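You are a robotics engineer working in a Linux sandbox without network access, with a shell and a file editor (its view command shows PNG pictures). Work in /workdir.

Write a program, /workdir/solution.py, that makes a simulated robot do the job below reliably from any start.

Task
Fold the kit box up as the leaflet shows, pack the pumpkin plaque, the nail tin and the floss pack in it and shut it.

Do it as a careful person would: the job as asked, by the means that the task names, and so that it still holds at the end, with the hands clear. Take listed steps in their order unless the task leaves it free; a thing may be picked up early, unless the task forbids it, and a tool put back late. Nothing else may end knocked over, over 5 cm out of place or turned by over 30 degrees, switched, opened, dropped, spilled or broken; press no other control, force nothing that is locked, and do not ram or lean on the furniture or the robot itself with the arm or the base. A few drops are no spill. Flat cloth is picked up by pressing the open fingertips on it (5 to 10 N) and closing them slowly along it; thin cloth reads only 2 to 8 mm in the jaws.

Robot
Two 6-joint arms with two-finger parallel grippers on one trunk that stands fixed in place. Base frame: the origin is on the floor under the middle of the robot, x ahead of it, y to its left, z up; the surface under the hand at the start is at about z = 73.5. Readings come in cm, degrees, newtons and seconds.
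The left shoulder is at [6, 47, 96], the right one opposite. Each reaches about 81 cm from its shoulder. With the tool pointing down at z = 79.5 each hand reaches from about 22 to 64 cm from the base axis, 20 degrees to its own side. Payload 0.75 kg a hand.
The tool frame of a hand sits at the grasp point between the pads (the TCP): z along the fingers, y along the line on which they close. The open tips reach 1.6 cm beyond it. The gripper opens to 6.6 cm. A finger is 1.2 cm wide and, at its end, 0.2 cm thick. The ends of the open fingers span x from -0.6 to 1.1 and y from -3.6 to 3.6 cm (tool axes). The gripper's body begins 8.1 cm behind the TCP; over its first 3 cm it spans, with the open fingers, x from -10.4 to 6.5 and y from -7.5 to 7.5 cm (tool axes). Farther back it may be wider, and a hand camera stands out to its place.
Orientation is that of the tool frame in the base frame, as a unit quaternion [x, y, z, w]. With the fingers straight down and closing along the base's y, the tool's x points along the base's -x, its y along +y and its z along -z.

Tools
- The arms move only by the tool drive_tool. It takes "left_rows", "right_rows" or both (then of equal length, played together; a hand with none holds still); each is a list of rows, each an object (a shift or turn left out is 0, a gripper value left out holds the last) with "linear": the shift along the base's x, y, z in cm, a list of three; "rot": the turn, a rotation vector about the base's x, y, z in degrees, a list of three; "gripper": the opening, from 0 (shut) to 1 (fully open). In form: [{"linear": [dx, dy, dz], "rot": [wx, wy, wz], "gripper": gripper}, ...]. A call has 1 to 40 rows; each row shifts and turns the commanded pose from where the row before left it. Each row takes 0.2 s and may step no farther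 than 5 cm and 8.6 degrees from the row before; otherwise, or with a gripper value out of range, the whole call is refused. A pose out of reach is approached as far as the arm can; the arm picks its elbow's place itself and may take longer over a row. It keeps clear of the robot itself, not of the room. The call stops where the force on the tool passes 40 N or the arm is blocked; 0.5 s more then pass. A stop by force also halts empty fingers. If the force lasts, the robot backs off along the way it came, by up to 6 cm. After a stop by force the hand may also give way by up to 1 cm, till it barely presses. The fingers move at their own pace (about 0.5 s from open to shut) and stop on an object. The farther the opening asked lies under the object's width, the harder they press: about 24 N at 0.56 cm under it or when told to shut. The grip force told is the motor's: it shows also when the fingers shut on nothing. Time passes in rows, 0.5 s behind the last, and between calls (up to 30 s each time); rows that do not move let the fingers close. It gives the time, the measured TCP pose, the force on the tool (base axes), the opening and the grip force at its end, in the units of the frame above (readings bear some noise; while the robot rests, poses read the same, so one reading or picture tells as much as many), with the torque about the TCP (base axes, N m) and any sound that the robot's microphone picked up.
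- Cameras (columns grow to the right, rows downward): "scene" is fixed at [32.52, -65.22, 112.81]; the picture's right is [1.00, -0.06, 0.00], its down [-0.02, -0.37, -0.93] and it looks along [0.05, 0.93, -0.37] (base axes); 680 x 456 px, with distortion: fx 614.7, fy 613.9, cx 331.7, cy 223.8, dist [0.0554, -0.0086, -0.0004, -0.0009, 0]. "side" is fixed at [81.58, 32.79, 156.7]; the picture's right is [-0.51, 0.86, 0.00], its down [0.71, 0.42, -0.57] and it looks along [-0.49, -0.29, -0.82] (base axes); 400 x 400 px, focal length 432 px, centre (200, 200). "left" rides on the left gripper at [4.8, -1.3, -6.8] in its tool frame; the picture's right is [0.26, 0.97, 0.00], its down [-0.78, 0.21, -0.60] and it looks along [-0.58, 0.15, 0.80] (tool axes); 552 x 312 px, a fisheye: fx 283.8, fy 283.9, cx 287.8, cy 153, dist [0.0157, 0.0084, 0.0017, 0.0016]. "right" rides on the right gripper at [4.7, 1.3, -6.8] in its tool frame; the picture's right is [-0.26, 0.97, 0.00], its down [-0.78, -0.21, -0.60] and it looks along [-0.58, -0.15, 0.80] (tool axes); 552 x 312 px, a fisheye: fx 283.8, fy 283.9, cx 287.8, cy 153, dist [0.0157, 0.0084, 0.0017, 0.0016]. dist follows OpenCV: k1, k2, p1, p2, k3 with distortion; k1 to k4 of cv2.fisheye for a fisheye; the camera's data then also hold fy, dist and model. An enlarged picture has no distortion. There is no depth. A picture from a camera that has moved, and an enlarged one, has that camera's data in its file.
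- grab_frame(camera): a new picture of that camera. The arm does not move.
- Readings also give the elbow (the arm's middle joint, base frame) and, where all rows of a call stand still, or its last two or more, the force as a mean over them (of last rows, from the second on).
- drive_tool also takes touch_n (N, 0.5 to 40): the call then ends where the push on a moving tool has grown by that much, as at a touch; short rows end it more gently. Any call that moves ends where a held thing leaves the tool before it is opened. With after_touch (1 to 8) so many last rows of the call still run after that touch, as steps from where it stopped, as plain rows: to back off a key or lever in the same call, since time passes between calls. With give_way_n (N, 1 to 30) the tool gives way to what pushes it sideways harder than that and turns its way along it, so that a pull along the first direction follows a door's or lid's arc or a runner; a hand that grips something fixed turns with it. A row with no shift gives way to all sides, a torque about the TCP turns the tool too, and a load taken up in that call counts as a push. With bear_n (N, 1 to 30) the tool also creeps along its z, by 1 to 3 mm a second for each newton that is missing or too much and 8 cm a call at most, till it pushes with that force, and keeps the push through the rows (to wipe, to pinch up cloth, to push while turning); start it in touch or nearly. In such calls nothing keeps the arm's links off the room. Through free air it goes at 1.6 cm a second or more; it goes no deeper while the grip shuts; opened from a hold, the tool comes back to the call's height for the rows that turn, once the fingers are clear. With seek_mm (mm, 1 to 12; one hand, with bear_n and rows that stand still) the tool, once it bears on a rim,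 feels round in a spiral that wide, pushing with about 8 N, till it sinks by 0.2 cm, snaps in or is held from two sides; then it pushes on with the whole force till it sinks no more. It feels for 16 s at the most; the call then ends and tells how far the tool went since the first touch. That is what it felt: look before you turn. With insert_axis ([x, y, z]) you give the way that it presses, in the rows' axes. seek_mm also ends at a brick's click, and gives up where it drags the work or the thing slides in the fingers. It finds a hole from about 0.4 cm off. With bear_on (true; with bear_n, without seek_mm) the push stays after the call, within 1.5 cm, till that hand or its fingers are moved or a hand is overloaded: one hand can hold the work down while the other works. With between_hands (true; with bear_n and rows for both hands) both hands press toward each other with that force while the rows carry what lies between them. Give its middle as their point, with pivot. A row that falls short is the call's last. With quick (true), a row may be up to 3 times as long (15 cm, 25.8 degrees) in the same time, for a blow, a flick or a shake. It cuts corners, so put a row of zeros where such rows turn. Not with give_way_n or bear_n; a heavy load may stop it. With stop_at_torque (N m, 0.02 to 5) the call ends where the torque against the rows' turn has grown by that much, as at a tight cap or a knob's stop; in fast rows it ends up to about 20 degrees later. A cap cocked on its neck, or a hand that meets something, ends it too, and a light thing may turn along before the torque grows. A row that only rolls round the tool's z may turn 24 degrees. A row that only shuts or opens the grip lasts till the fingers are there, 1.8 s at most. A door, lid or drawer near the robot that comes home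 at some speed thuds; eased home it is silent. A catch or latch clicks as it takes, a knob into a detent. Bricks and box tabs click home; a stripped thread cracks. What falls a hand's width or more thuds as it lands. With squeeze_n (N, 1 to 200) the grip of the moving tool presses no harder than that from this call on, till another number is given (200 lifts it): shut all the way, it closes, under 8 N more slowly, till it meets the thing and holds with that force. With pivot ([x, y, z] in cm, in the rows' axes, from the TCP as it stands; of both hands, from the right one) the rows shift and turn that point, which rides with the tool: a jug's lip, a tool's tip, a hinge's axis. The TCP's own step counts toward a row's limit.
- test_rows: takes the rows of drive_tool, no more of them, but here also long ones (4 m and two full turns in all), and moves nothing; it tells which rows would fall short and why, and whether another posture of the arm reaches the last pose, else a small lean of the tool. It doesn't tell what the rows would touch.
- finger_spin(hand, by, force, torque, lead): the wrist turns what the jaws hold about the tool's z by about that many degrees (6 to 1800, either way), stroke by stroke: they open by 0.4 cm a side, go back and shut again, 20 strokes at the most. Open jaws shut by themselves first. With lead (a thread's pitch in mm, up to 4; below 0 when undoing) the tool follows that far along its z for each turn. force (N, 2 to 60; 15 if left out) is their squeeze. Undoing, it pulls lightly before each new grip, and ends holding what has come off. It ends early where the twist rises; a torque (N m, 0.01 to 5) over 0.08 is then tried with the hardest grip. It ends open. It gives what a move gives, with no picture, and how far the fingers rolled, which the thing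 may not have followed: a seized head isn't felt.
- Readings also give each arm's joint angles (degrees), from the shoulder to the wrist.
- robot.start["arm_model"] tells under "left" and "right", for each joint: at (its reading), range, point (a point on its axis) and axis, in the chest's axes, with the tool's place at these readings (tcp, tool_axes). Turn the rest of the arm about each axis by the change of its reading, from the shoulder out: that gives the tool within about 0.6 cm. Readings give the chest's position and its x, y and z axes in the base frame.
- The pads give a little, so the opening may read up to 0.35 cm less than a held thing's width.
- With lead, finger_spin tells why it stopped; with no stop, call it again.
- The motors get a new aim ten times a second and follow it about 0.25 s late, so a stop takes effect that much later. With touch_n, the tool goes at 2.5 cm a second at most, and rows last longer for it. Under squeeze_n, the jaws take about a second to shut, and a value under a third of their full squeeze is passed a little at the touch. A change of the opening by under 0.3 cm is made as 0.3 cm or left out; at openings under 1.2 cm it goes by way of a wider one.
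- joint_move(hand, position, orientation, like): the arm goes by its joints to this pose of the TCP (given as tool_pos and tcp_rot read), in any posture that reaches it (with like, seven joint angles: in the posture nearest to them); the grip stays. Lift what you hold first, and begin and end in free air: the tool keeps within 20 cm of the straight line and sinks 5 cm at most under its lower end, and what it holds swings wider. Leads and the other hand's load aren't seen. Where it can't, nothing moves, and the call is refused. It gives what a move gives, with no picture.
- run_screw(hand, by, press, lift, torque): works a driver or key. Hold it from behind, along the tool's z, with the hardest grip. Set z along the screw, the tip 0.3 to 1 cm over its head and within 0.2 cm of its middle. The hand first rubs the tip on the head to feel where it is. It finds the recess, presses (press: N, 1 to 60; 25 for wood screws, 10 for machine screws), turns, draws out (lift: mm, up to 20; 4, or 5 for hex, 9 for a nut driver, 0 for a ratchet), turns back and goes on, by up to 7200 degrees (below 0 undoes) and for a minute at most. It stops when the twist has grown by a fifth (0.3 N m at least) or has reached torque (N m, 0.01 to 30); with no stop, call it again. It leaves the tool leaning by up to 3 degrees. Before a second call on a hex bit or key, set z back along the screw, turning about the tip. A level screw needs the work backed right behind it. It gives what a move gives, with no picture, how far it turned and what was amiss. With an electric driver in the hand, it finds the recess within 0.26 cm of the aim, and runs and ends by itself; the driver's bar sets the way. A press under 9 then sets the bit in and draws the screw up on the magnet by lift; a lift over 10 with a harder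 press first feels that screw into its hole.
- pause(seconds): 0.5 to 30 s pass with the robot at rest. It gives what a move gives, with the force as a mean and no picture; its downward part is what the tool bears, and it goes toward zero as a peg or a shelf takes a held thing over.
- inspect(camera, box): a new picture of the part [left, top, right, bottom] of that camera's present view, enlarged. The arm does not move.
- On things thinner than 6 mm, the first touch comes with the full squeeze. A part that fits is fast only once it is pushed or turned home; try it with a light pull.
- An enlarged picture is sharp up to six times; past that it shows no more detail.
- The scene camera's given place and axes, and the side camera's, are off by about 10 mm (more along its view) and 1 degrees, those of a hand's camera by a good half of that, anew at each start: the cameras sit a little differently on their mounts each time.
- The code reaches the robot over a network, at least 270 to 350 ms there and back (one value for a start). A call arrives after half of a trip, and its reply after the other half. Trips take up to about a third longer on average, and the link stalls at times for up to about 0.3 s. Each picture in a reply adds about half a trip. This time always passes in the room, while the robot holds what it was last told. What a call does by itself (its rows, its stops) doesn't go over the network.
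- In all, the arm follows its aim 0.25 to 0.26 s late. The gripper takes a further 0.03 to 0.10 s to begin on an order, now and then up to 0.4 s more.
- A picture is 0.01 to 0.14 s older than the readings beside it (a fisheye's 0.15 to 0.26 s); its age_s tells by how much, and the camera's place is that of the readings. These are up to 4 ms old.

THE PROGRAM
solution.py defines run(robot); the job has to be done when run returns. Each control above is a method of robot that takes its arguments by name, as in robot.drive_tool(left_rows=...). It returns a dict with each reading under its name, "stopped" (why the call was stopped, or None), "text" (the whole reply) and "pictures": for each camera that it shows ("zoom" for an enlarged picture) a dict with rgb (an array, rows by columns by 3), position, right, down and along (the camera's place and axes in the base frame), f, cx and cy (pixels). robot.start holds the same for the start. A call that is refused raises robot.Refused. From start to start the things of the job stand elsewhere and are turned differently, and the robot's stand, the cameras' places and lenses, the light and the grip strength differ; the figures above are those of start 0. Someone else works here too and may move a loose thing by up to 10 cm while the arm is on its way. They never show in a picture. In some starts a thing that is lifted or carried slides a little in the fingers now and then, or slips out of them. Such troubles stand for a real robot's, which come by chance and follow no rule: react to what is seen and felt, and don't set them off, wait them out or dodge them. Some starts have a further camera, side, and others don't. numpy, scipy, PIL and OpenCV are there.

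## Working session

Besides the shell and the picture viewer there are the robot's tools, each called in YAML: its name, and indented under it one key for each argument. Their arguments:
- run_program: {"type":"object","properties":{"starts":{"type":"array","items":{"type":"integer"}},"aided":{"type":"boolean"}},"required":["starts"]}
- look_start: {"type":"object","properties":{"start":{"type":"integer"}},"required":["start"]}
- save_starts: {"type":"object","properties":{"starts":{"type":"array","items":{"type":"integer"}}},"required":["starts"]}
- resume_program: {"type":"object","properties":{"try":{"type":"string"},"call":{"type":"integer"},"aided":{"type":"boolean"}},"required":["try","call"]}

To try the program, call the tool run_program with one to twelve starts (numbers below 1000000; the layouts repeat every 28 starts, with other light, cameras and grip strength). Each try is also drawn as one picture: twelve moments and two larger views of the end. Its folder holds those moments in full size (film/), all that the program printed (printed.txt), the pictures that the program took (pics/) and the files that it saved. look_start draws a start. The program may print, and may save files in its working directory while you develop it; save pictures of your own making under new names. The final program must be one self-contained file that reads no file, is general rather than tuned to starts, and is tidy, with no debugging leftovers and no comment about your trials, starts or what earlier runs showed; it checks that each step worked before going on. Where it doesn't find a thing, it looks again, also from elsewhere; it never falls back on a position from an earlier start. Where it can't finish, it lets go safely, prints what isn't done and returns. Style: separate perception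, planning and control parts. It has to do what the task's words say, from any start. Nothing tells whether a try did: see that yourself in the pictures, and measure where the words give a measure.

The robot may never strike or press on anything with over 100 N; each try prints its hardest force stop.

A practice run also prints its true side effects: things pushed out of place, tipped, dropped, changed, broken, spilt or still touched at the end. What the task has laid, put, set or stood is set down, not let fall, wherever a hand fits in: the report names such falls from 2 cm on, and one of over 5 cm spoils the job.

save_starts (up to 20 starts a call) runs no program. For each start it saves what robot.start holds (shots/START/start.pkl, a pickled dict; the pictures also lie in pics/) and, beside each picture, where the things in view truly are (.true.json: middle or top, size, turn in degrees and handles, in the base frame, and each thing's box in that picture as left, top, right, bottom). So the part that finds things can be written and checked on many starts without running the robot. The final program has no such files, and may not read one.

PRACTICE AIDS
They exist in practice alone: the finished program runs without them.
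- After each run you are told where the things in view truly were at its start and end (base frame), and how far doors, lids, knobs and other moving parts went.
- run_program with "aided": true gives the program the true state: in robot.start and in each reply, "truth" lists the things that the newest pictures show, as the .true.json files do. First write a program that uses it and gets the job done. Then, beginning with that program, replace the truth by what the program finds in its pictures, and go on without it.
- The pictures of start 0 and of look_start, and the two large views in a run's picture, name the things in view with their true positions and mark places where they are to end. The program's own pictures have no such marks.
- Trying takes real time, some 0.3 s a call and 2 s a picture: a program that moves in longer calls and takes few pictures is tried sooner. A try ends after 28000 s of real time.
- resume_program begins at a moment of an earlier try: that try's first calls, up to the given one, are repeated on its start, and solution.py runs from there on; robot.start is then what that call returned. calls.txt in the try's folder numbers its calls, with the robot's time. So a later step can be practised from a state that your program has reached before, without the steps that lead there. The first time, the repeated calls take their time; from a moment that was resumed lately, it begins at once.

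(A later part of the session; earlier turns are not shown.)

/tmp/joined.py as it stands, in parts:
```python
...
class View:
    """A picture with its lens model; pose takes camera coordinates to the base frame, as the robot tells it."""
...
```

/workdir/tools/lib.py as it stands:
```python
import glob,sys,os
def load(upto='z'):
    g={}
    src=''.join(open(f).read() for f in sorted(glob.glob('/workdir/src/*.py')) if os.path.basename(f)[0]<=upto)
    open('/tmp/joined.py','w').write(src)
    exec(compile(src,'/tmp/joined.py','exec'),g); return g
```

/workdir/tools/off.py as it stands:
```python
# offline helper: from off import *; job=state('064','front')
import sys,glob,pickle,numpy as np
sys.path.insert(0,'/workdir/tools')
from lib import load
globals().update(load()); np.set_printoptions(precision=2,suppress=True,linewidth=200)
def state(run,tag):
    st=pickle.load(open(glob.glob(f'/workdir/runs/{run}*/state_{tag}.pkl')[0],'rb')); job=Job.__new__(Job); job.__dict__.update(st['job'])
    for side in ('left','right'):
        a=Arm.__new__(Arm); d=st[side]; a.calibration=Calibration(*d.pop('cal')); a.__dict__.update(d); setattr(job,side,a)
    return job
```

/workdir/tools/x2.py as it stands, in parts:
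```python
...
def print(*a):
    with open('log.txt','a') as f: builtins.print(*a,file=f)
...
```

View /workdir/pics/m.png

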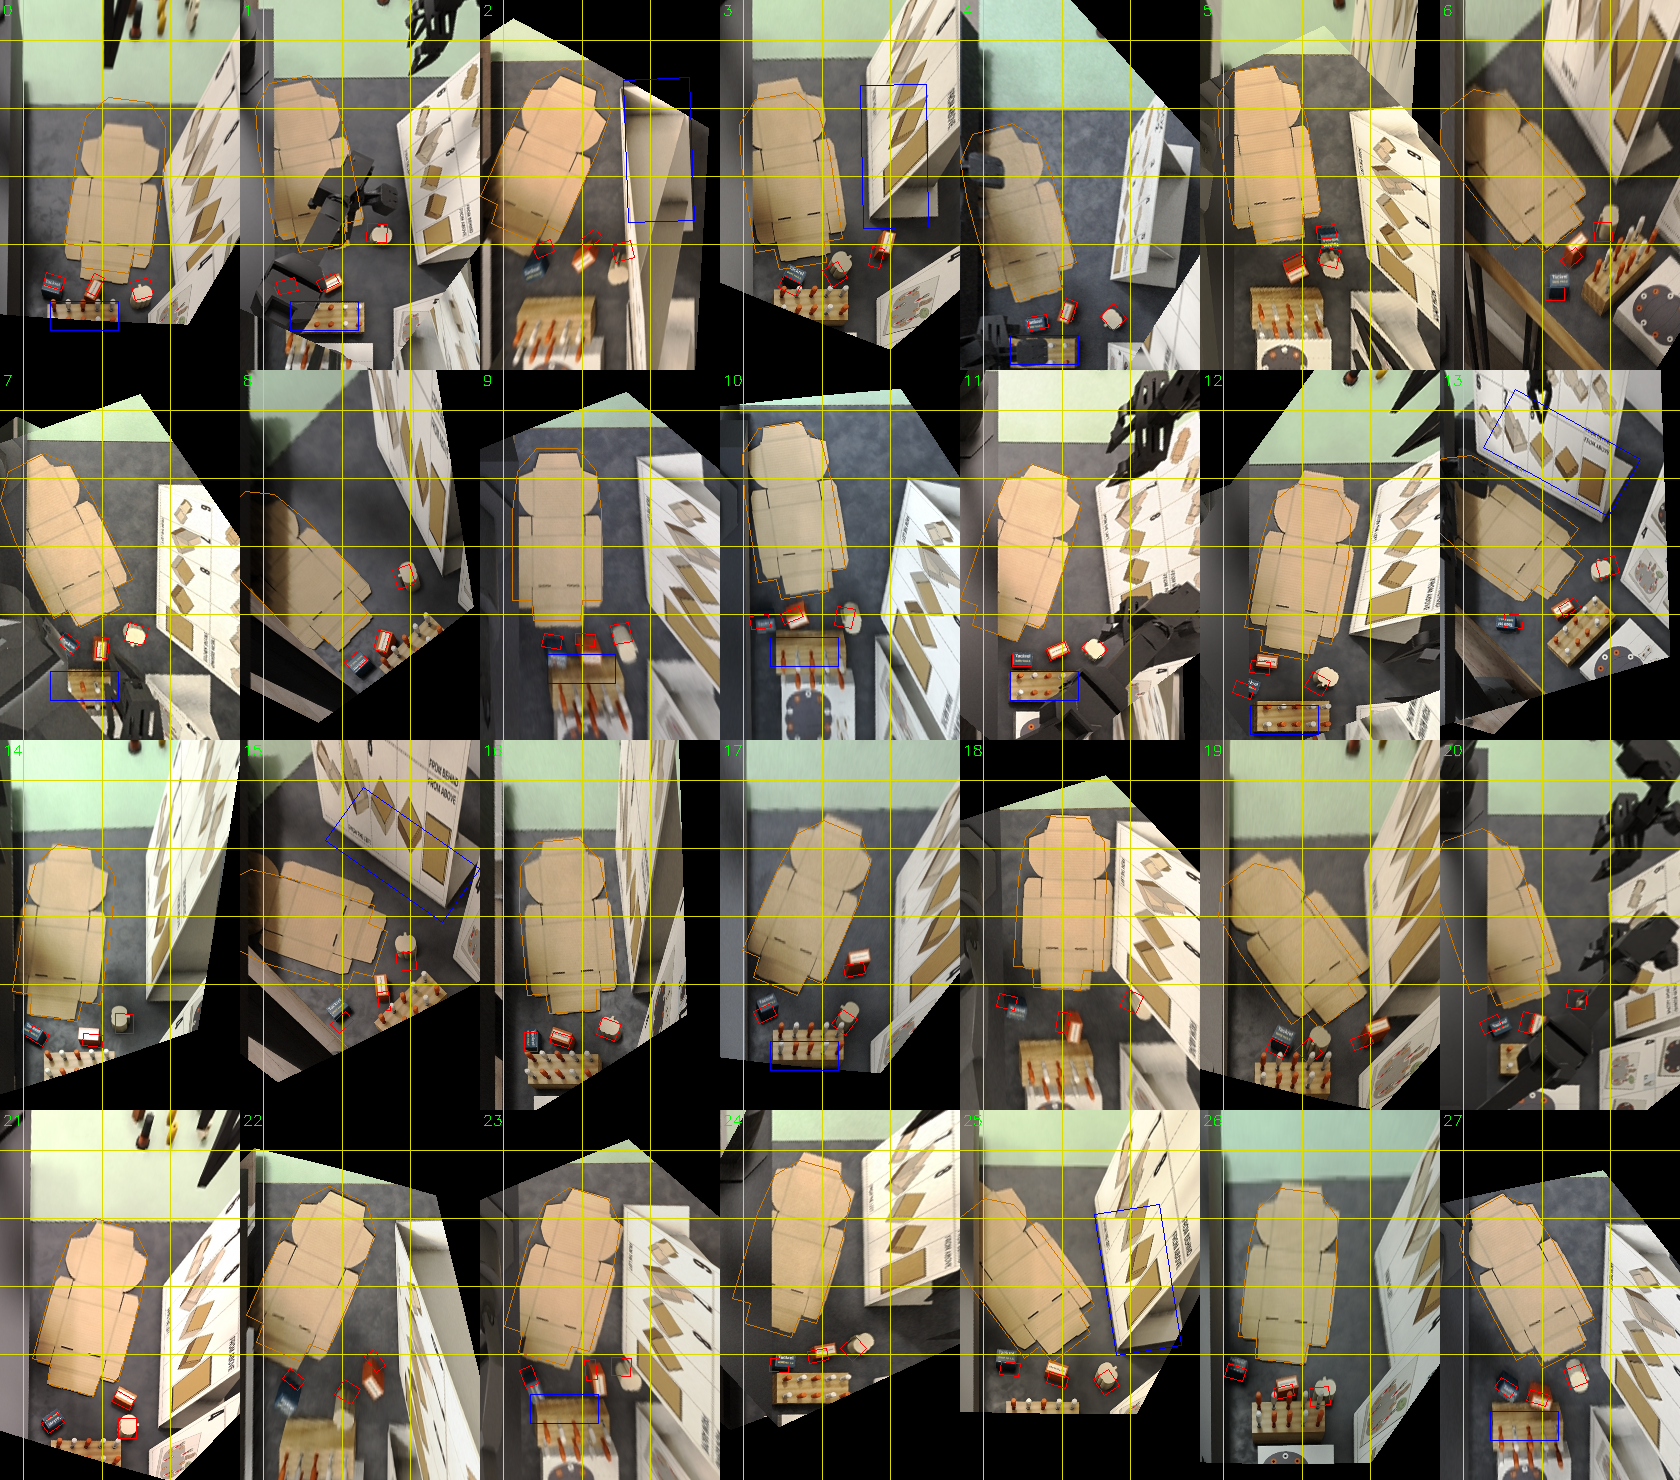

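```bash
cd /workdir && python3 - <<'E'
import json,glob,pickle
for s in range(28):
    T={}
    for f in glob.glob(f'shots/{s}/pics/*.true.json'):
        for t in json.load(open(f))['things']:
            if 'centre' in t: T[t['name']]=t
    d=pickle.load(open(f'shots/{s}/start.pkl','rb'))
    g=lambda n:(f"{T[n]['centre'][0]:.0f},{T[n]['centre'][1]:.0f},{T[n]['yaw']:.0f}" if n in T else '-').ljust(12)
    print(str(s).ljust(3),'B',g('kit box'),'P',g('pumpkin plaque'),'T',g('nail tin'),'F',g('floss pack'),'H',g('pin holder'),'L',g('leaflet'),'side' in d['pictures'])
E
```

```text
0   B 44,11,-8     P 52,-13,15    T 26,-11,-17   F 38,-12,-117  H 35,-21,-90   L -            True
1   B 31,18,11     P 50,3,-3      T 24,-12,-166  F 36,-11,28    H 35,-21,-90   L -            True
2   B 27,21,-24    P 52,-2,14     T 29,-1,21     F 43,2,-144    H -            L 63,28,-88    True
3   B 31,13,9      P 44,-9,-58    T 31,-12,-27   F 56,-4,-104   H -            L 61,26,-89    True
4   B 28,4,16      P 55,-21,132   T 33,-23,9     F 42,-19,-109  H 35,-31,-90   L -            True
5   B 31,21,9      P 48,-4,-13    T 47,4,-174    F 38,-5,27     H -            L -            True
6   B 34,17,38     P 58,4,91      T 44,-14,2     F 49,-4,42     H -            L -            True
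7   B 32,16,26     P 50,-6,164    T 30,-8,-36    F 40,-10,86    H 35,-21,-90   L -            True
8   B 29,9,44      P 58,11,109    T 44,-14,-138  F 52,-8,74     H -            L -            True
9   B 33,17,0      P 52,-6,-79    T 31,-8,-10    F 41,-7,-4     H 40,-16,-90   L -            True
10  B 32,24,9      P 47,-1,80     T 22,-2,7      F 31,-0,-157   H 35,-11,-90   L -            True
11  B 27,12,-19    P 50,-10,-47   T 28,-13,-1    F 39,-11,24    H 35,-21,-90   L -            True
12  B 38,7,-11     P 45,-20,149   T 23,-22,-21   F 28,-16,-7    H 35,-31,-90   L -            True
13  B 33,23,54     P 59,14,17     T 32,-2,175    F 48,2,32      H -            L 46,48,-29    True
14  B 28,9,-8      P 47,-12,-92   T 21,-15,-31   F 37,-16,-5    H -            L -            True
15  B 33,15,72     P 59,7,4       T 40,-11,42    F 52,-5,-84    H -            L 58,38,-35    True
16  B 36,11,5      P 48,-13,-20   T 25,-17,-88   F 34,-16,161   H -            L -            True
17  B 34,17,-23    P 46,-11,54    T 23,-8,24     F 50,4,-170    H 35,-21,-90   L -            True
18  B 40,18,-3     P 60,-5,-115   T 24,-5,-13    F 40,-11,79    H -            L -            True
19  B 40,7,36      P 42,-20,133   T 33,-19,-26   F 58,-17,20    H -            L -            True
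20  B 27,14,19     P 50,-4,-6     T 25,-12,24    F 36,-11,74    H -            L -            True
21  B 36,8,-15     P 48,-22,-90   T 26,-20,-145  F 46,-14,152   H -            L -            True
22  B 29,18,-24    P 42,-11,148   T 26,-7,-38    F 50,-2,126    H -            L -            True
23  B 33,17,-16    P 52,-4,-2     T 24,-6,-69    F 43,-4,96     H 35,-16,-90   L -            True
24  B 30,25,-17    P 49,2,44      T 28,-3,-4     F 39,-0,10     H -            L -            True
25  B 32,17,37     P 53,-8,-55    T 25,-4,-6     F 39,-7,163    H -            L 62,22,-81    True
26  B 36,17,-7     P 45,-12,6     T 20,-5,-18    F 35,-11,12    H -            L -            True
27  B 38,16,28     P 50,-6,-69    T 29,-10,-35   F 39,-13,163   H 35,-21,-90   L -            True
```

```bash
cd /workdir
cat > tools/vw.py <<'E'
import sys,glob,pickle
sys.path.insert(0,'/workdir/tools')
from off import *
NAMES={'front wall': 'front', 'wall top': 'top', 'inner wall': 'inner', 'back wall': 'back', 'lid flap': 'flap', 'left lid wing': 'left wing', 'right lid wing': 'right wing'}
def records(pat):
    for f in sorted(glob.glob(f'/workdir/runs/{pat}*/views.pkl')):
        with open(f,'rb') as h:
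            while True:
                try: r=pickle.load(h)
                except EOFError: break
                v=View.__new__(View); v.__dict__.update(r['view']); v.rgb=r['rgb'].astype(np.float32); v.hidden=np.unpackbits(r['hidden'])[:v.rgb.shape[0]*v.rgb.shape[1]].reshape(v.rgb.shape[:2])
                r['v']=v; r['run']=f.split('/')[-2]; r['true']={NAMES.get(k[8:],k[8:]):t['now'] for k,t in r['truth'].items() if 'now' in t}
                r['fresh']={NAMES.get(k[8:],k[8:]) for k,t in r['truth'].items() if 'now' in t and t['n']>=r['n']}
                yield r
E
python3 - <<'E'
import sys; sys.path.insert(0,'/workdir/tools')
from vw import *
from collections import Counter
R=list(records('0'))
print(Counter(r['run'] for r in R))
pick=[r for r in R if r['camera'][2,3]>92]
print(len(pick)); sel=pick[::max(len(pick)//9,1)][:9]
ims=[cv2.putText(r['rgb'][...,::-1].copy(),f"{r['run']} {r['n']}",(3,14),0,.5,(0,0,255)) for r in sel]
cv2.imwrite('pics/m.png',np.vstack([np.hstack(ims[i:i+3]) for i in range(0,9,3)]))
E
```

```text
Counter({'031_start16': 22, '055_start16': 22, '066_start16': 19, '054_start16': 18, '048_start16': 15, '043_start16': 13, '038_start16': 11, '042_start16': 9, '056_start16': 9, '069_start16': 9, '040_start16': 7, '074_start16': 7, '041_start16': 6, '044_start16': 4, '050_start16': 4, '051_start16': 4, '071_start16': 4, '052_start16': 3, '053_start16': 3, '060_start16': 3, '068_start16': 3, '033_start16': 2, '036_start16': 2, '039_start16': 2, '047_start16': 2, '067_start16': 2, '070_start16': 2, '075_start16': 2, '076_start16': 2, '077_start16': 2, '032_start16': 1, '045_start16': 1, '057_start16': 1, '058_start16': 1, '059_start16': 1, '061_start16': 1, '062_start16': 1, '063_start16': 1, '064_start16': 1, '065_start16': 1, '072_start16': 1,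 '078_start16': 1, '079_start16': 1, '080_start16': 1, '081_start16': 1})
222
```

View /workdir/pics/m.png

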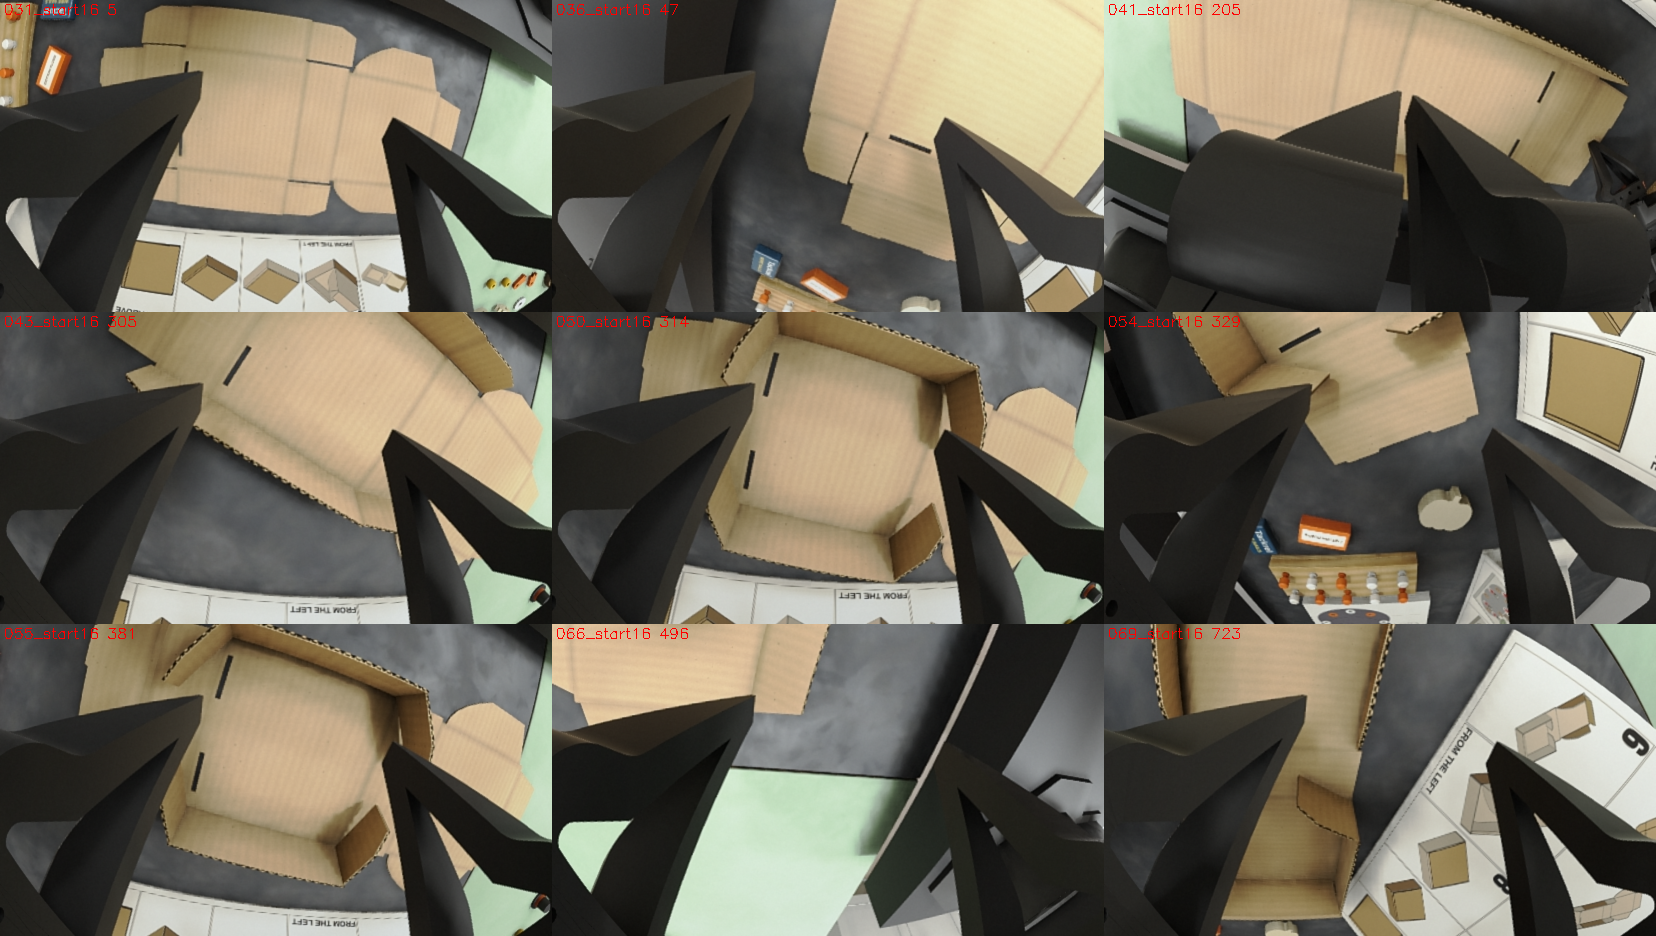

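```bash
cd /workdir; for r in 031 053 055 069 077 081; do d=$(ls -d runs/$r*); echo $d $(stat -c %y $d/film.png | cut -c12-19) $(wc -l < $d/calls.txt) $(tail -1 $d/calls.txt | cut -c1-100); done; ls -l --time-style=full-iso tools/use_f.py | cut -c30-70; for r in 030 052 054 068 076; do stat -c "%n %y" runs/$r*/film.png | cut -c1-50; done; head -5 runs/081*/calls.txt; python3 -c "
import pickle
d=pickle.load(open('shots/0/start.pkl','rb')); print(d.keys()); print(d['text'][:600])"
```

```text
runs/031_start16 00:00:00 74 74 188.8 s grab_frame
runs/053_start16 00:00:00 201 201 438.2 s grab_frame
runs/055_start16 00:00:00 429 429 962.4 s drive_tool
runs/069_start16 00:00:00 757 757 1587.5 s grab_frame
runs/077_start16 00:00:00 797 797 1687.9 s drive_tool
runs/081_start16 00:00:00 816 816 1736.6 s grab_frame
 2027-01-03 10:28:58.802221077 +0000 tool
runs/030_start0/film.png 1970-01-01 00:00:00.00000
runs/052_start16/film.png 1970-01-01 00:00:00.0000
runs/054_start16/film.png 1970-01-01 00:00:00.0000
runs/068_start16/film.png 1970-01-01 00:00:00.0000
runs/076_start16/film.png 1970-01-01 00:00:00.0000
1 0.9 s joint_move
2 2.0 s joint_move
3 5.1 s drive_tool
4 8.1 s drive_tool
5 8.5 s grab_frame
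dict_keys(['stopped', 'text', 'time', 'left_tool_pos', 'left_tcp_rot', 'left_ft_force', 'left_ft_torque', 'left_grip_width', 'left_grip_force', 'left_joint angles', 'left_elbow', 'right_tool_pos', 'right_tcp_rot', 'right_ft_force', 'right_ft_torque', 'right_grip_width', 'right_grip_force', 'right_joint angles', 'right_elbow', 'chest position', 'chest axes', 'pictures', 'arm_model'])
time: 0.0
left_tool_pos: [31.81, 15.42, 104.4]
left_tcp_rot: [0.002, 1.0, 0.007, -0.005]
left_ft_force: [0.3, 0.4, 0.1]
left_ft_torque: [0.01, 0.03, 0.01]
left_grip_width: 6.59
left_grip_force: 0.1
left_joint angles: [50.8, 10.1, 0.0, 80.1, 0.0, 90.9, 50.5]
left_elbow: [13.1, 38.42, 124.5]
right_tool_pos: [37.52, -18.2, 100.45]
right_tcp_rot: [-0.002, 1.0, -0.006, -0.005]
right_ft_force: [0.3, -0.2, 0.4]
right_ft_torque: [0.01, 0.02, 0.02]
right_grip_width: 6.59
right_grip_force: 0.1
right_joint angles: [42.5, 14.4, 0.0, 81.7, -0.1, 84.9, 42.2]
right_elbow: [15.7, -38.1, 123.6]
chest position:
```

```bash
cd /workdir && for r in 062 064; do grep -n "def experiment" -A22 runs/$r*/solution.py | cut -d- -f2- | cut -c1-260; sed -E 's/ [a-z]+=[-0-9?]*//g; s/np.float64//g; s/\[ */[/g; s/  */ /g' runs/$r*/log.txt | cut -c1-170; done; grep -n "def experiment" -A14 runs/056*/solution.py | cut -d- -f2- | cut -c1-260
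```

```text
1020:def experiment(job):
    pin(job,(-1,1),35); lock_front(job); true_angles(job); job.park(job.right); peek(job); save(job,'front')
423 pin 6.26 [0.7 -1.5 20.7] [36.3,18.5 -4]
423 room 3.12 1 5.54 1 [36.3,18.5 -4]
426 |63,10,56 s83,87 e92,91 R [-0. 8.8] F[-6. 2.] L [8.8 0.2] F[-2. 23.] [36.3,18.5 -4]
427 |29,1,33 s83,87 e92,91 R [-7.7 1.1] F[-1. 0.] L [8.8 0.2] F[-1. 23.] [36.3,18.5 -4]
428 |74,3,36 s83,87 e92,91 R [-1.2 7. ] F[-5. 2.] L [8.8 0.2] F[-1. 22.] [36.3,18.5 -4]
429 |90,3,36 s83,87 e92,91 R [0.8 7.1] F[-5. 3.] L [8.8 0.2] F[-1. 23.] [36.3,18.5 -4]
430 |91,14,58 s83,86 e97,105 R [1.6 6.5] F[-9. 7.] L [8.8 0.2] F[-1. 23.] [36.3,18.5 -4]
431 |91,25,72 s83,86 e97,106 R [2. 5.9] F[-4. 8.] L [8.8 0.2] F[-1. 21.] [36.3,18.5 -4]
432 |91,26,83 s83,86 e94,100 R [2. 5.5] F[-2. 20.] L [8.8 0.2] F[-3. 20.] [36.3,18.5 -4]
433 |91,28,81 s83,86 e94,96 R [2. 5.5] F[-2. 19.] L [4.7 8. ] F[2. 0.] [36.3,18.5 -4]
433 SAVE held [36.3,18.5 -4]
434 |90,30,81 s83,86 e94,92 R [2.1 5.5] F[-2. 17.] L [4.6 4.5] F[1. 3.] [36.3,18.5 -4]
435 |89,39,85 s84,86 e91,91 R [2.1 5.5] F[-1. 17.] L [4.1 3.6] F[4. 3.] [36.3,18.5 -4]
436 |89,41,100 s85,86 e89,90 R [2. 5.4] F[-5. 19.] L [3.2 2.6] F[8. 6.] [36.3,18.5 -4]
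437 |90,46,104 s86,86 e90,90 R [2. 5.3] F[-1. 17.] L [1.3 2.1] F[6. 3.] [35.0,17.6 6]
438 |90,50,105 s87,87 e91,91 R [2. 5.3] F[-1. 16.] L [0. 1.9] F[6. 4.] [34.3,16.9 12]
439 |89,87,73 s89,89 e90,90 R [2.1 4.9] F[-5. 23.] L [-0.6 1.8] F[3. 2.] [34.3,16.9 12]
440 |89,96,63 s90,90 e90,90 R [2.1 4.8] F[2. 24.] L [-0.6 1.8] F[2. 2.] [34.3,16.9 12]
441 |89,96,64 s90,90 e90,90 R [2. 4.8] F[-5. 28.] L [-0.9 1.3] F[7. 4.] [34.1,16.7 13]
442 |89,97,63 s90,90 e90,90 R [2. 4.8] F[-1. 32.] L [7.8 10.2] F[-2. -2.] [34.1,16.7 13]
443 |52,56,57 s85,87 e88,88 R [-2.9 10.6] F[3. -3.] L [7.8 10.2] F[-2. -2.] [34.1,16.7 14]
446 seen [35.87 18.15 -6.11] {} 0.12 28 [34.1,16.7 14]
446 SAVE front [34.1,16.7 14]
1020:def experiment(job):
    a, b = job.right, job.left; c = Crease(job.box,'front',1); xr, xl = 3, 0
    R = lambda w: tipstep(c, xr, *w); L = lambda w: tipstep(c, xl, *w); log = lambda: note(front_log(a,c).split(' p')[0], 'R', tiplog(a,c), 'L', tiplog(b,c))
    b.move(L((5.0,7,44)), rest=1); b.trim(); a.move(R((2.0,5.5,-50,6,18)))
    for w in [(4.4,4.6,44,0,3),(4.05,3.6,44,-2,4),(3.1,2.55,44,-4,4),(2.4,2.1,44,-5,3),(1.85,1.85,44,-6,3),(1.4,1.7,44,-6,3),(1.0,1.6,44,-7,3),(1.0,1.6,44,-10,3)]: b.move(L(w), speed=.6, rest=1); log()
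    for N in (24,30,34): a.move(R((2.1,5.1,-50,6,N)), rest=2); log()
    job.link.picture('scene'); job.link.picture('left')
    b.move(L((1.5,1.6,44)), L((4,2.5,44)), L((8,10,38))); log()
    a.move(R((2.1,5.5,-50)), R((1.5,7.5,-50)), R((-3,11,-45))); log()
    true_angles(job); job.park(job.right); peek(job); save(job,'front')
436 |90,31,80 s83,86 e94,91 R [2.1 5.5] F[-1. 16.] L [4.7 4.4] F[2. 4.] [36.3,18.5 -4]
437 |89,39,86 s84,86 e91,91 R [2.1 5.4] F[-2. 15.] L [4.2 3.4] F[2. 2.] [36.3,18.5 -4]
438 |89,40,101 s85,86 e90,91 R [2.1 5.4] F[-5. 17.] L [3.3 2.5] F[8. 6.] [36.3,18.5 -4]
439 |89,46,106 s86,86 e89,89 R [2.1 5.3] F[-3. 16.] L [2.7 2. ] F[10. 5.] [36.3,18.5 -4]
440 |89,51,110 s87,87 e90,90 R [2.1 5.3] F[-2. 15.] L [1.9 1.9] F[9. 5.] [36.2,18.4 -4]
441 |90,58,112 s88,88 e90,90 R [2.1 5.2] F[-2. 16.] L [1.3 1.6] F[9. 3.] [36.1,18.3 -4]
442 SOUND click, click [35.4,17.5 -2]
442 |90,80,100 s89,89 e90,90 R [2.3 4.8] F[1. 12.] L [-0.1 1.6] F[3. 2.] [35.4,17.5 -2]
443 |90,81,100 s89,89 e90,90 R [2.3 4.6] F[-2. 13.] L [-0.8 1.7] F[4. 0.] [34.8,16.9 1]
444 |90,81,99 s89,89 e90,90 R [2.4 4.6] F[-3. 21.] L [-0.8 1.7] F[5. 0.] [34.8,16.9 2]
445 |90,84,97 s89,89 e90,90 R [2.3 4.6] F[-0. 24.] L [-0.8 1.7] F[5. -0.] [34.8,16.9 2]
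446 |90,90,91 s89,89 e90,90 R [2.3 4.5] F[3. 27.] L [-0.9 1.7] F[5. 0.] [34.8,16.9 2]
449 |90,92,88 s89,89 e90,? R [2.3 4.5] F[3. 27.] L [7.9 10.1] F[-0. -2.] [34.8,16.9 2]
450 |90,93,86 s90,90 e90,? R [-2.8 10.6] F[4. -2.] L [7.9 10.1] F[-1. -2.] [34.8,16.8 2]
453 seen [36.28 17.77 -3.96] {} 0.15 34 [34.8,16.8 2]
453 SAVE front [34.8,16.8 2]
1037:def experiment(job):
    a=job.left; true_angles(job); haul(job,(37,17,0)); peek(job); true_angles(job)
    for h in('left front ear','right front ear'): tuck(job,h); peek(job); true_angles(job)
    haul(job,(36,19,-5)); f=peek(job); true_angles(job)
    for h in('left side','right side'): nudge(job,h); true_angles(job); peek(job)
    save(job,'ready')
    pin(job,(0,1)); raise_front(job); job.park(job.right); unpin(job); true_angles(job); peek(job); true_angles(job)
    haul(job,(31.5,10.5,-10)); peek(job); true_angles(job); save(job,'raised')
    pin(job,(0,3),38); roll_front(job); true_angles(job); job.park(job.right); unpin(job); peek(job); save(job,'front')
```

```bash
cd /workdir && for r in 053 055 056 069; do echo == $r; sed -E 's/ [a-z]+=[-0-9?]*//g; s/np.float64//g; s/\[ */[/g; s/  */ /g' runs/$r*/log.txt | grep -v "seen" | cut -c1-200 | head -22; done
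```

```text
== 053
174 slid p [37.74 15.63 73.82] e [-0.3 0.1 0. ] [0.2 0.2 0.3] F [-9. 3. 16.] w 6.59 0.0 [37.5,15.3 9]
177 1 2.25 [37.6,15.3 9]
181 | 89 u3.9 w5.2 g0 N18 (86,14,5.6) [37.3,15.3 9]
182 | 104 u4.0 w4.8 g0 N19 (101,29,5.3) [37.3,15.3 9]
183 | 121 u3.9 w3.7 g0 N20 (116,36,4.3) [37.2,15.3 9]
184 | 137 u3.8 w2.8 g3 N20 (130,38,3.3) [37.2,15.3 9]
185 | 144 u3.6 w2.2 g8 N20 (145,36,2.6) [37.3,15.3 9]
186 | 146 u3.8 w1.7 g8 N23 (160,27,2.0) [37.7,15.2 9]
189 -1 5.03 [38.2,15.3 10]
193 | 98 u4.6 w5.4 g0 N17 (91,19,6.0) [38.5,15.2 10]
194 | 113 u4.6 w4.8 g0 N16 (105,31,5.4) [38.6,15.2 10]
195 | 132 u4.5 w3.6 g0 N21 (120,33,4.2) [38.6,15.2 10]
196 | 140 u4.4 w3.1 g3 N17 (134,33,3.5) [38.6,15.2 10]
197 | 145 u4.3 w2.5 g7 N18 (149,29,2.8) [38.5,15.2 10]
198 | 148 u4.0 w2.0 g6 N32 (163,19,2.3) [38.4,15.2 11]
201 SAVE upright [37.9,15.1 10]
== 055
207 hauled 6.67 0.21 [36.1,19.3 -4]
229 inner scoop | 4+4 u1.1 w6.1 g10 N22 | 9+9 u1.1 w6.1 g10 N25 | 16+15 u1.2 w6.0 g9 N26 | 27+14 u0.8 w5.6 g6 N16 | 48+3 u0.7 w5.1 g12 N24 [0. 0. -7.] [36.0,19.6 -4]
241 inner hoist 1.42 | 37+3 u1.6 w5.9 g10 N21 | 51+7 u1.3 w5.3 g5 N22 | 66+6 u1.0 w4.6 g3 N21 [0. 0. -4.12] [36.1,21.0 -4]
244 SAVE lift [36.0,21.5 -4]
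250 left back ear 1 4.96 -8 84 | [1.5 -4.9] 19 91 w3.7/3.8 g0 | [4.6 -4.3] 47 91 w0.7/0.7 g0 [35.4,21.6 -4]
260 left back ear 1 5.59 22 84 | [3.8 -3.6] 44 89 w3.9/3.9 g0 | [6.2 -1.4] 73 88 w0.7/0.8 g0 [36.0,21.8 -3]
270 left back ear -1 6.07 37 84 | [4.3 -0.7] 100 86 w3.5/3.4 g0 | [2.8 2.8] 139 79 w6.0/6.0 g0 [36.5,21.3 -1]
280 right back ear -1 6.24 -9 85 | [1.4 -5. ] 18 91 w3.9/3.9 g0 | [4.6 -4.5] 46 91 w0.7/0.8 g0 [37.1,20.7 -1]
290 right back ear -1 6.5 21 86 | [3.7 -3.7] 46 90 w4.0/4.0 g0 | [6.3 -1.6] 74 90 w0.9/0.9 g0 [36.6,20.6 -1]
300 right back ear -1 3.67 38 86 | [4.3 -0.6] 109 91 w3.5/3.5 g0 | [2.8 2.9] 143 81 w6.0/6.1 g0 [35.7,20.1 -3]
310 left front ear 1 2.97 -8 73 | [0.9 -4.4] 17 89 w3.4/3.4 g0 | [3.7 -4.1] 48 89 w0.7/0.7 g0 [35.2,19.7 -4]
320 left front ear 1 5.81 22 85 | [3.8 -3.5] 51 89 w3.9/3.9 g0 | [6.2 -1.4] 79 89 w0.7/0.8 g0 [35.5,19.7 -3]
330 left front ear 1 6.19 34 84 | [4.2 -0.9] 97 86 w3.4/3.4 g0 | [3. 2.7] 140 79 w6.0/6.0 g0 [36.4,20.7 -13]
340 right front ear 1 5.44 -9 77 | [0.8 -4.5] 14 92 w3.6/3.7 g0 | [3.8 -4.4] 41 92 w0.9/0.9 g0 [37.0,20.7 -12]
350 right front ear 1 6.49 19 86 | [3.6 -3.8] 44 91 w4.0/4.0 g0 | [6.2 -1.8] 74 91 w0.8/0.9 g0 [36.6,20.7 -11]
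360 right front ear -1 6.62 37 87 | [4.3 -0.6] 106 88 w3.4/3.5 g0 | [2.8 2.9] 143 79 w6.0/6.1 g0 [36.2,21.0 -10]
366 SAVE ears [36.2,21.4 -11]
372 hauled 5.83 0.22 [36.1,18.9 -5]
378 nudge ((3.049444668551389), -1) [35.6,19.0 -5]
385 nudge ((6.891095909081942), 1) [36.4,18.9 -5]
388 SAVE ready [35.8,19.0 -5]
391 pin 5.77 [1. -1. 23.8] [35.8,19.0 -5]
== 056
372 hauled 5.19 0.22 [37.1,16.9 0]
382 left front ear 1 5.54 59 76 | 97 76 w4.2/4.2 | 136 76 w2.9/3.0 | 155 69 w4.3/4.4 | 170 69 w6.2/6.3 [37.0,16.4 -1]
394 right front ear -1 6.11 76 78 | 109 78 w3.7/3.7 | 137 79 w3.1/3.2 | 151 72 w4.6/4.6 | 163 72 w6.1/6.3 [37.2,16.5 0]
404 hauled 4.46 0.22 [36.1,18.5 -4]
410 nudge ((3.0085073584686977), -1) [35.6,18.6 -5]
417 nudge ((6.691683061343696), 1) [36.9,18.4 -4]
420 SAVE ready [36.3,18.5 -4]
423 pin 5.7 [3.6 -3.6 24.5] [36.3,18.5 -4]
423 room 2.39 -1 [36.3,18.5 -4]
426 |37,9,56 s83,87 e92,91 p[-4.1 7.7] d[-0.1 -0. ] F[-6. 1.] w0.2 g0 [36.3,18.5 -4]
427 |74,10,58 s83,87 e92,91 p[1.6 8.4] d[0. 0.2] F[-7. 1.] w0.2 g0 [36.3,18.5 -4]
428 |83,10,58 s83,87 e92,91 p[2.9 8.1] d[0.1 0.4] F[-7. 3.] w0.2 g0 [36.3,18.5 -4]
430 |40,1,33 s83,87 e92,91 p[-6.3 13.7] d[0.2 -0.2] F[-0. -2.] w0.2 g0 [36.3,18.5 -4]
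440 hauled 6.53 0.21 [31.5,10.3 -10]
442 SAVE raised [31.5,10.3 -10]
445 pin 6.32 [2. -5. 20.3] [31.9,10.2 -10]
445 room 1.82 1 [31.9,10.2 -10]
448 |86,11,67 s83,91 e92,91 p[3.3 7. ] d[-0.1 -0.1] F[-3. 4.] w5.5 g1 [31.9,10.2 -10]
449 |84,13,92 s83,91 e92,91 p[3.2 5.5] d[-0.4 -0.5] F[-5. 4.] w4.1 g1 [31.9,10.2 -10]
450 |87,12,113 s85,91 e89,91 p[3.1 4.1] d[-0.5 -0.5] F[-4. 4.] w3.8 g1 [31.9,10.2 -10]
451 |90,11,129 s86,91 e90,91 p[3.2 2.5] d[-0.4 -0.5] F[-4. 3.] w3.8 g1 [31.9,10.2 -10]
452 |90,14,131 s87,91 e90,91 p[3.3 1.3] d[-0.1 -0.3] F[-3. 2.] w3.6 g2 [31.9,10.2 -10]
== 069
701 hauled 5.15 0.22 [39.8,9.4 14]
703 room right wing 2.86 -1 [39.8,9.4 14]
711 right wing close 4.22 | 104 u4.0 w4.5 g0 N11 (95,23,5.1) | 141 u4.0 w2.7 g0 N19 (129,38,3.3) | 167 u4.1 w1.4 g0 N18 (163,26,1.8) [39.7,9.6 14]
720 right wing close 5.29 | 131 u5.1 w4.2 g0 N19 (120,30,4.6) | 158 u5.1 w2.7 g0 N11 (149,25,3.3) | 172 u5.1 w1.9 g0 N30 (177,2,2.5) [39.4,9.5 14]
723 room flap 4.8 -1 [42.4,10.1 14]
734 flap hoist 2.09 | 47 u1.8 w5.2 g6 N21 | 67 u1.6 w4.5 g0 N21 | 88 u1.1 w3.6 g0 N21 [0. 0. -0.54] [42.5,10.1 14]
743 flap close 3.05 | 84 u2.4 w3.6 g0 N19 (82,10,4.2) | 127 u2.3 w2.1 g0 N18 (122,38,2.7) | 153 u2.2 w1.1 g16 N24 (157,38,1.3) [42.7,9.2 14]
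752 flap close 5.12 | 116 u4.6 w4.3 g0 N16 (113,30,4.9) | 152 u4.4 w2.5 g0 N17 (147,27,3.2) | 172 u4.4 w2.0 g7 N25 (177,2,2.3) [42.8,8.7 13]
757 SAVE open [42.2,11.5 13]
```

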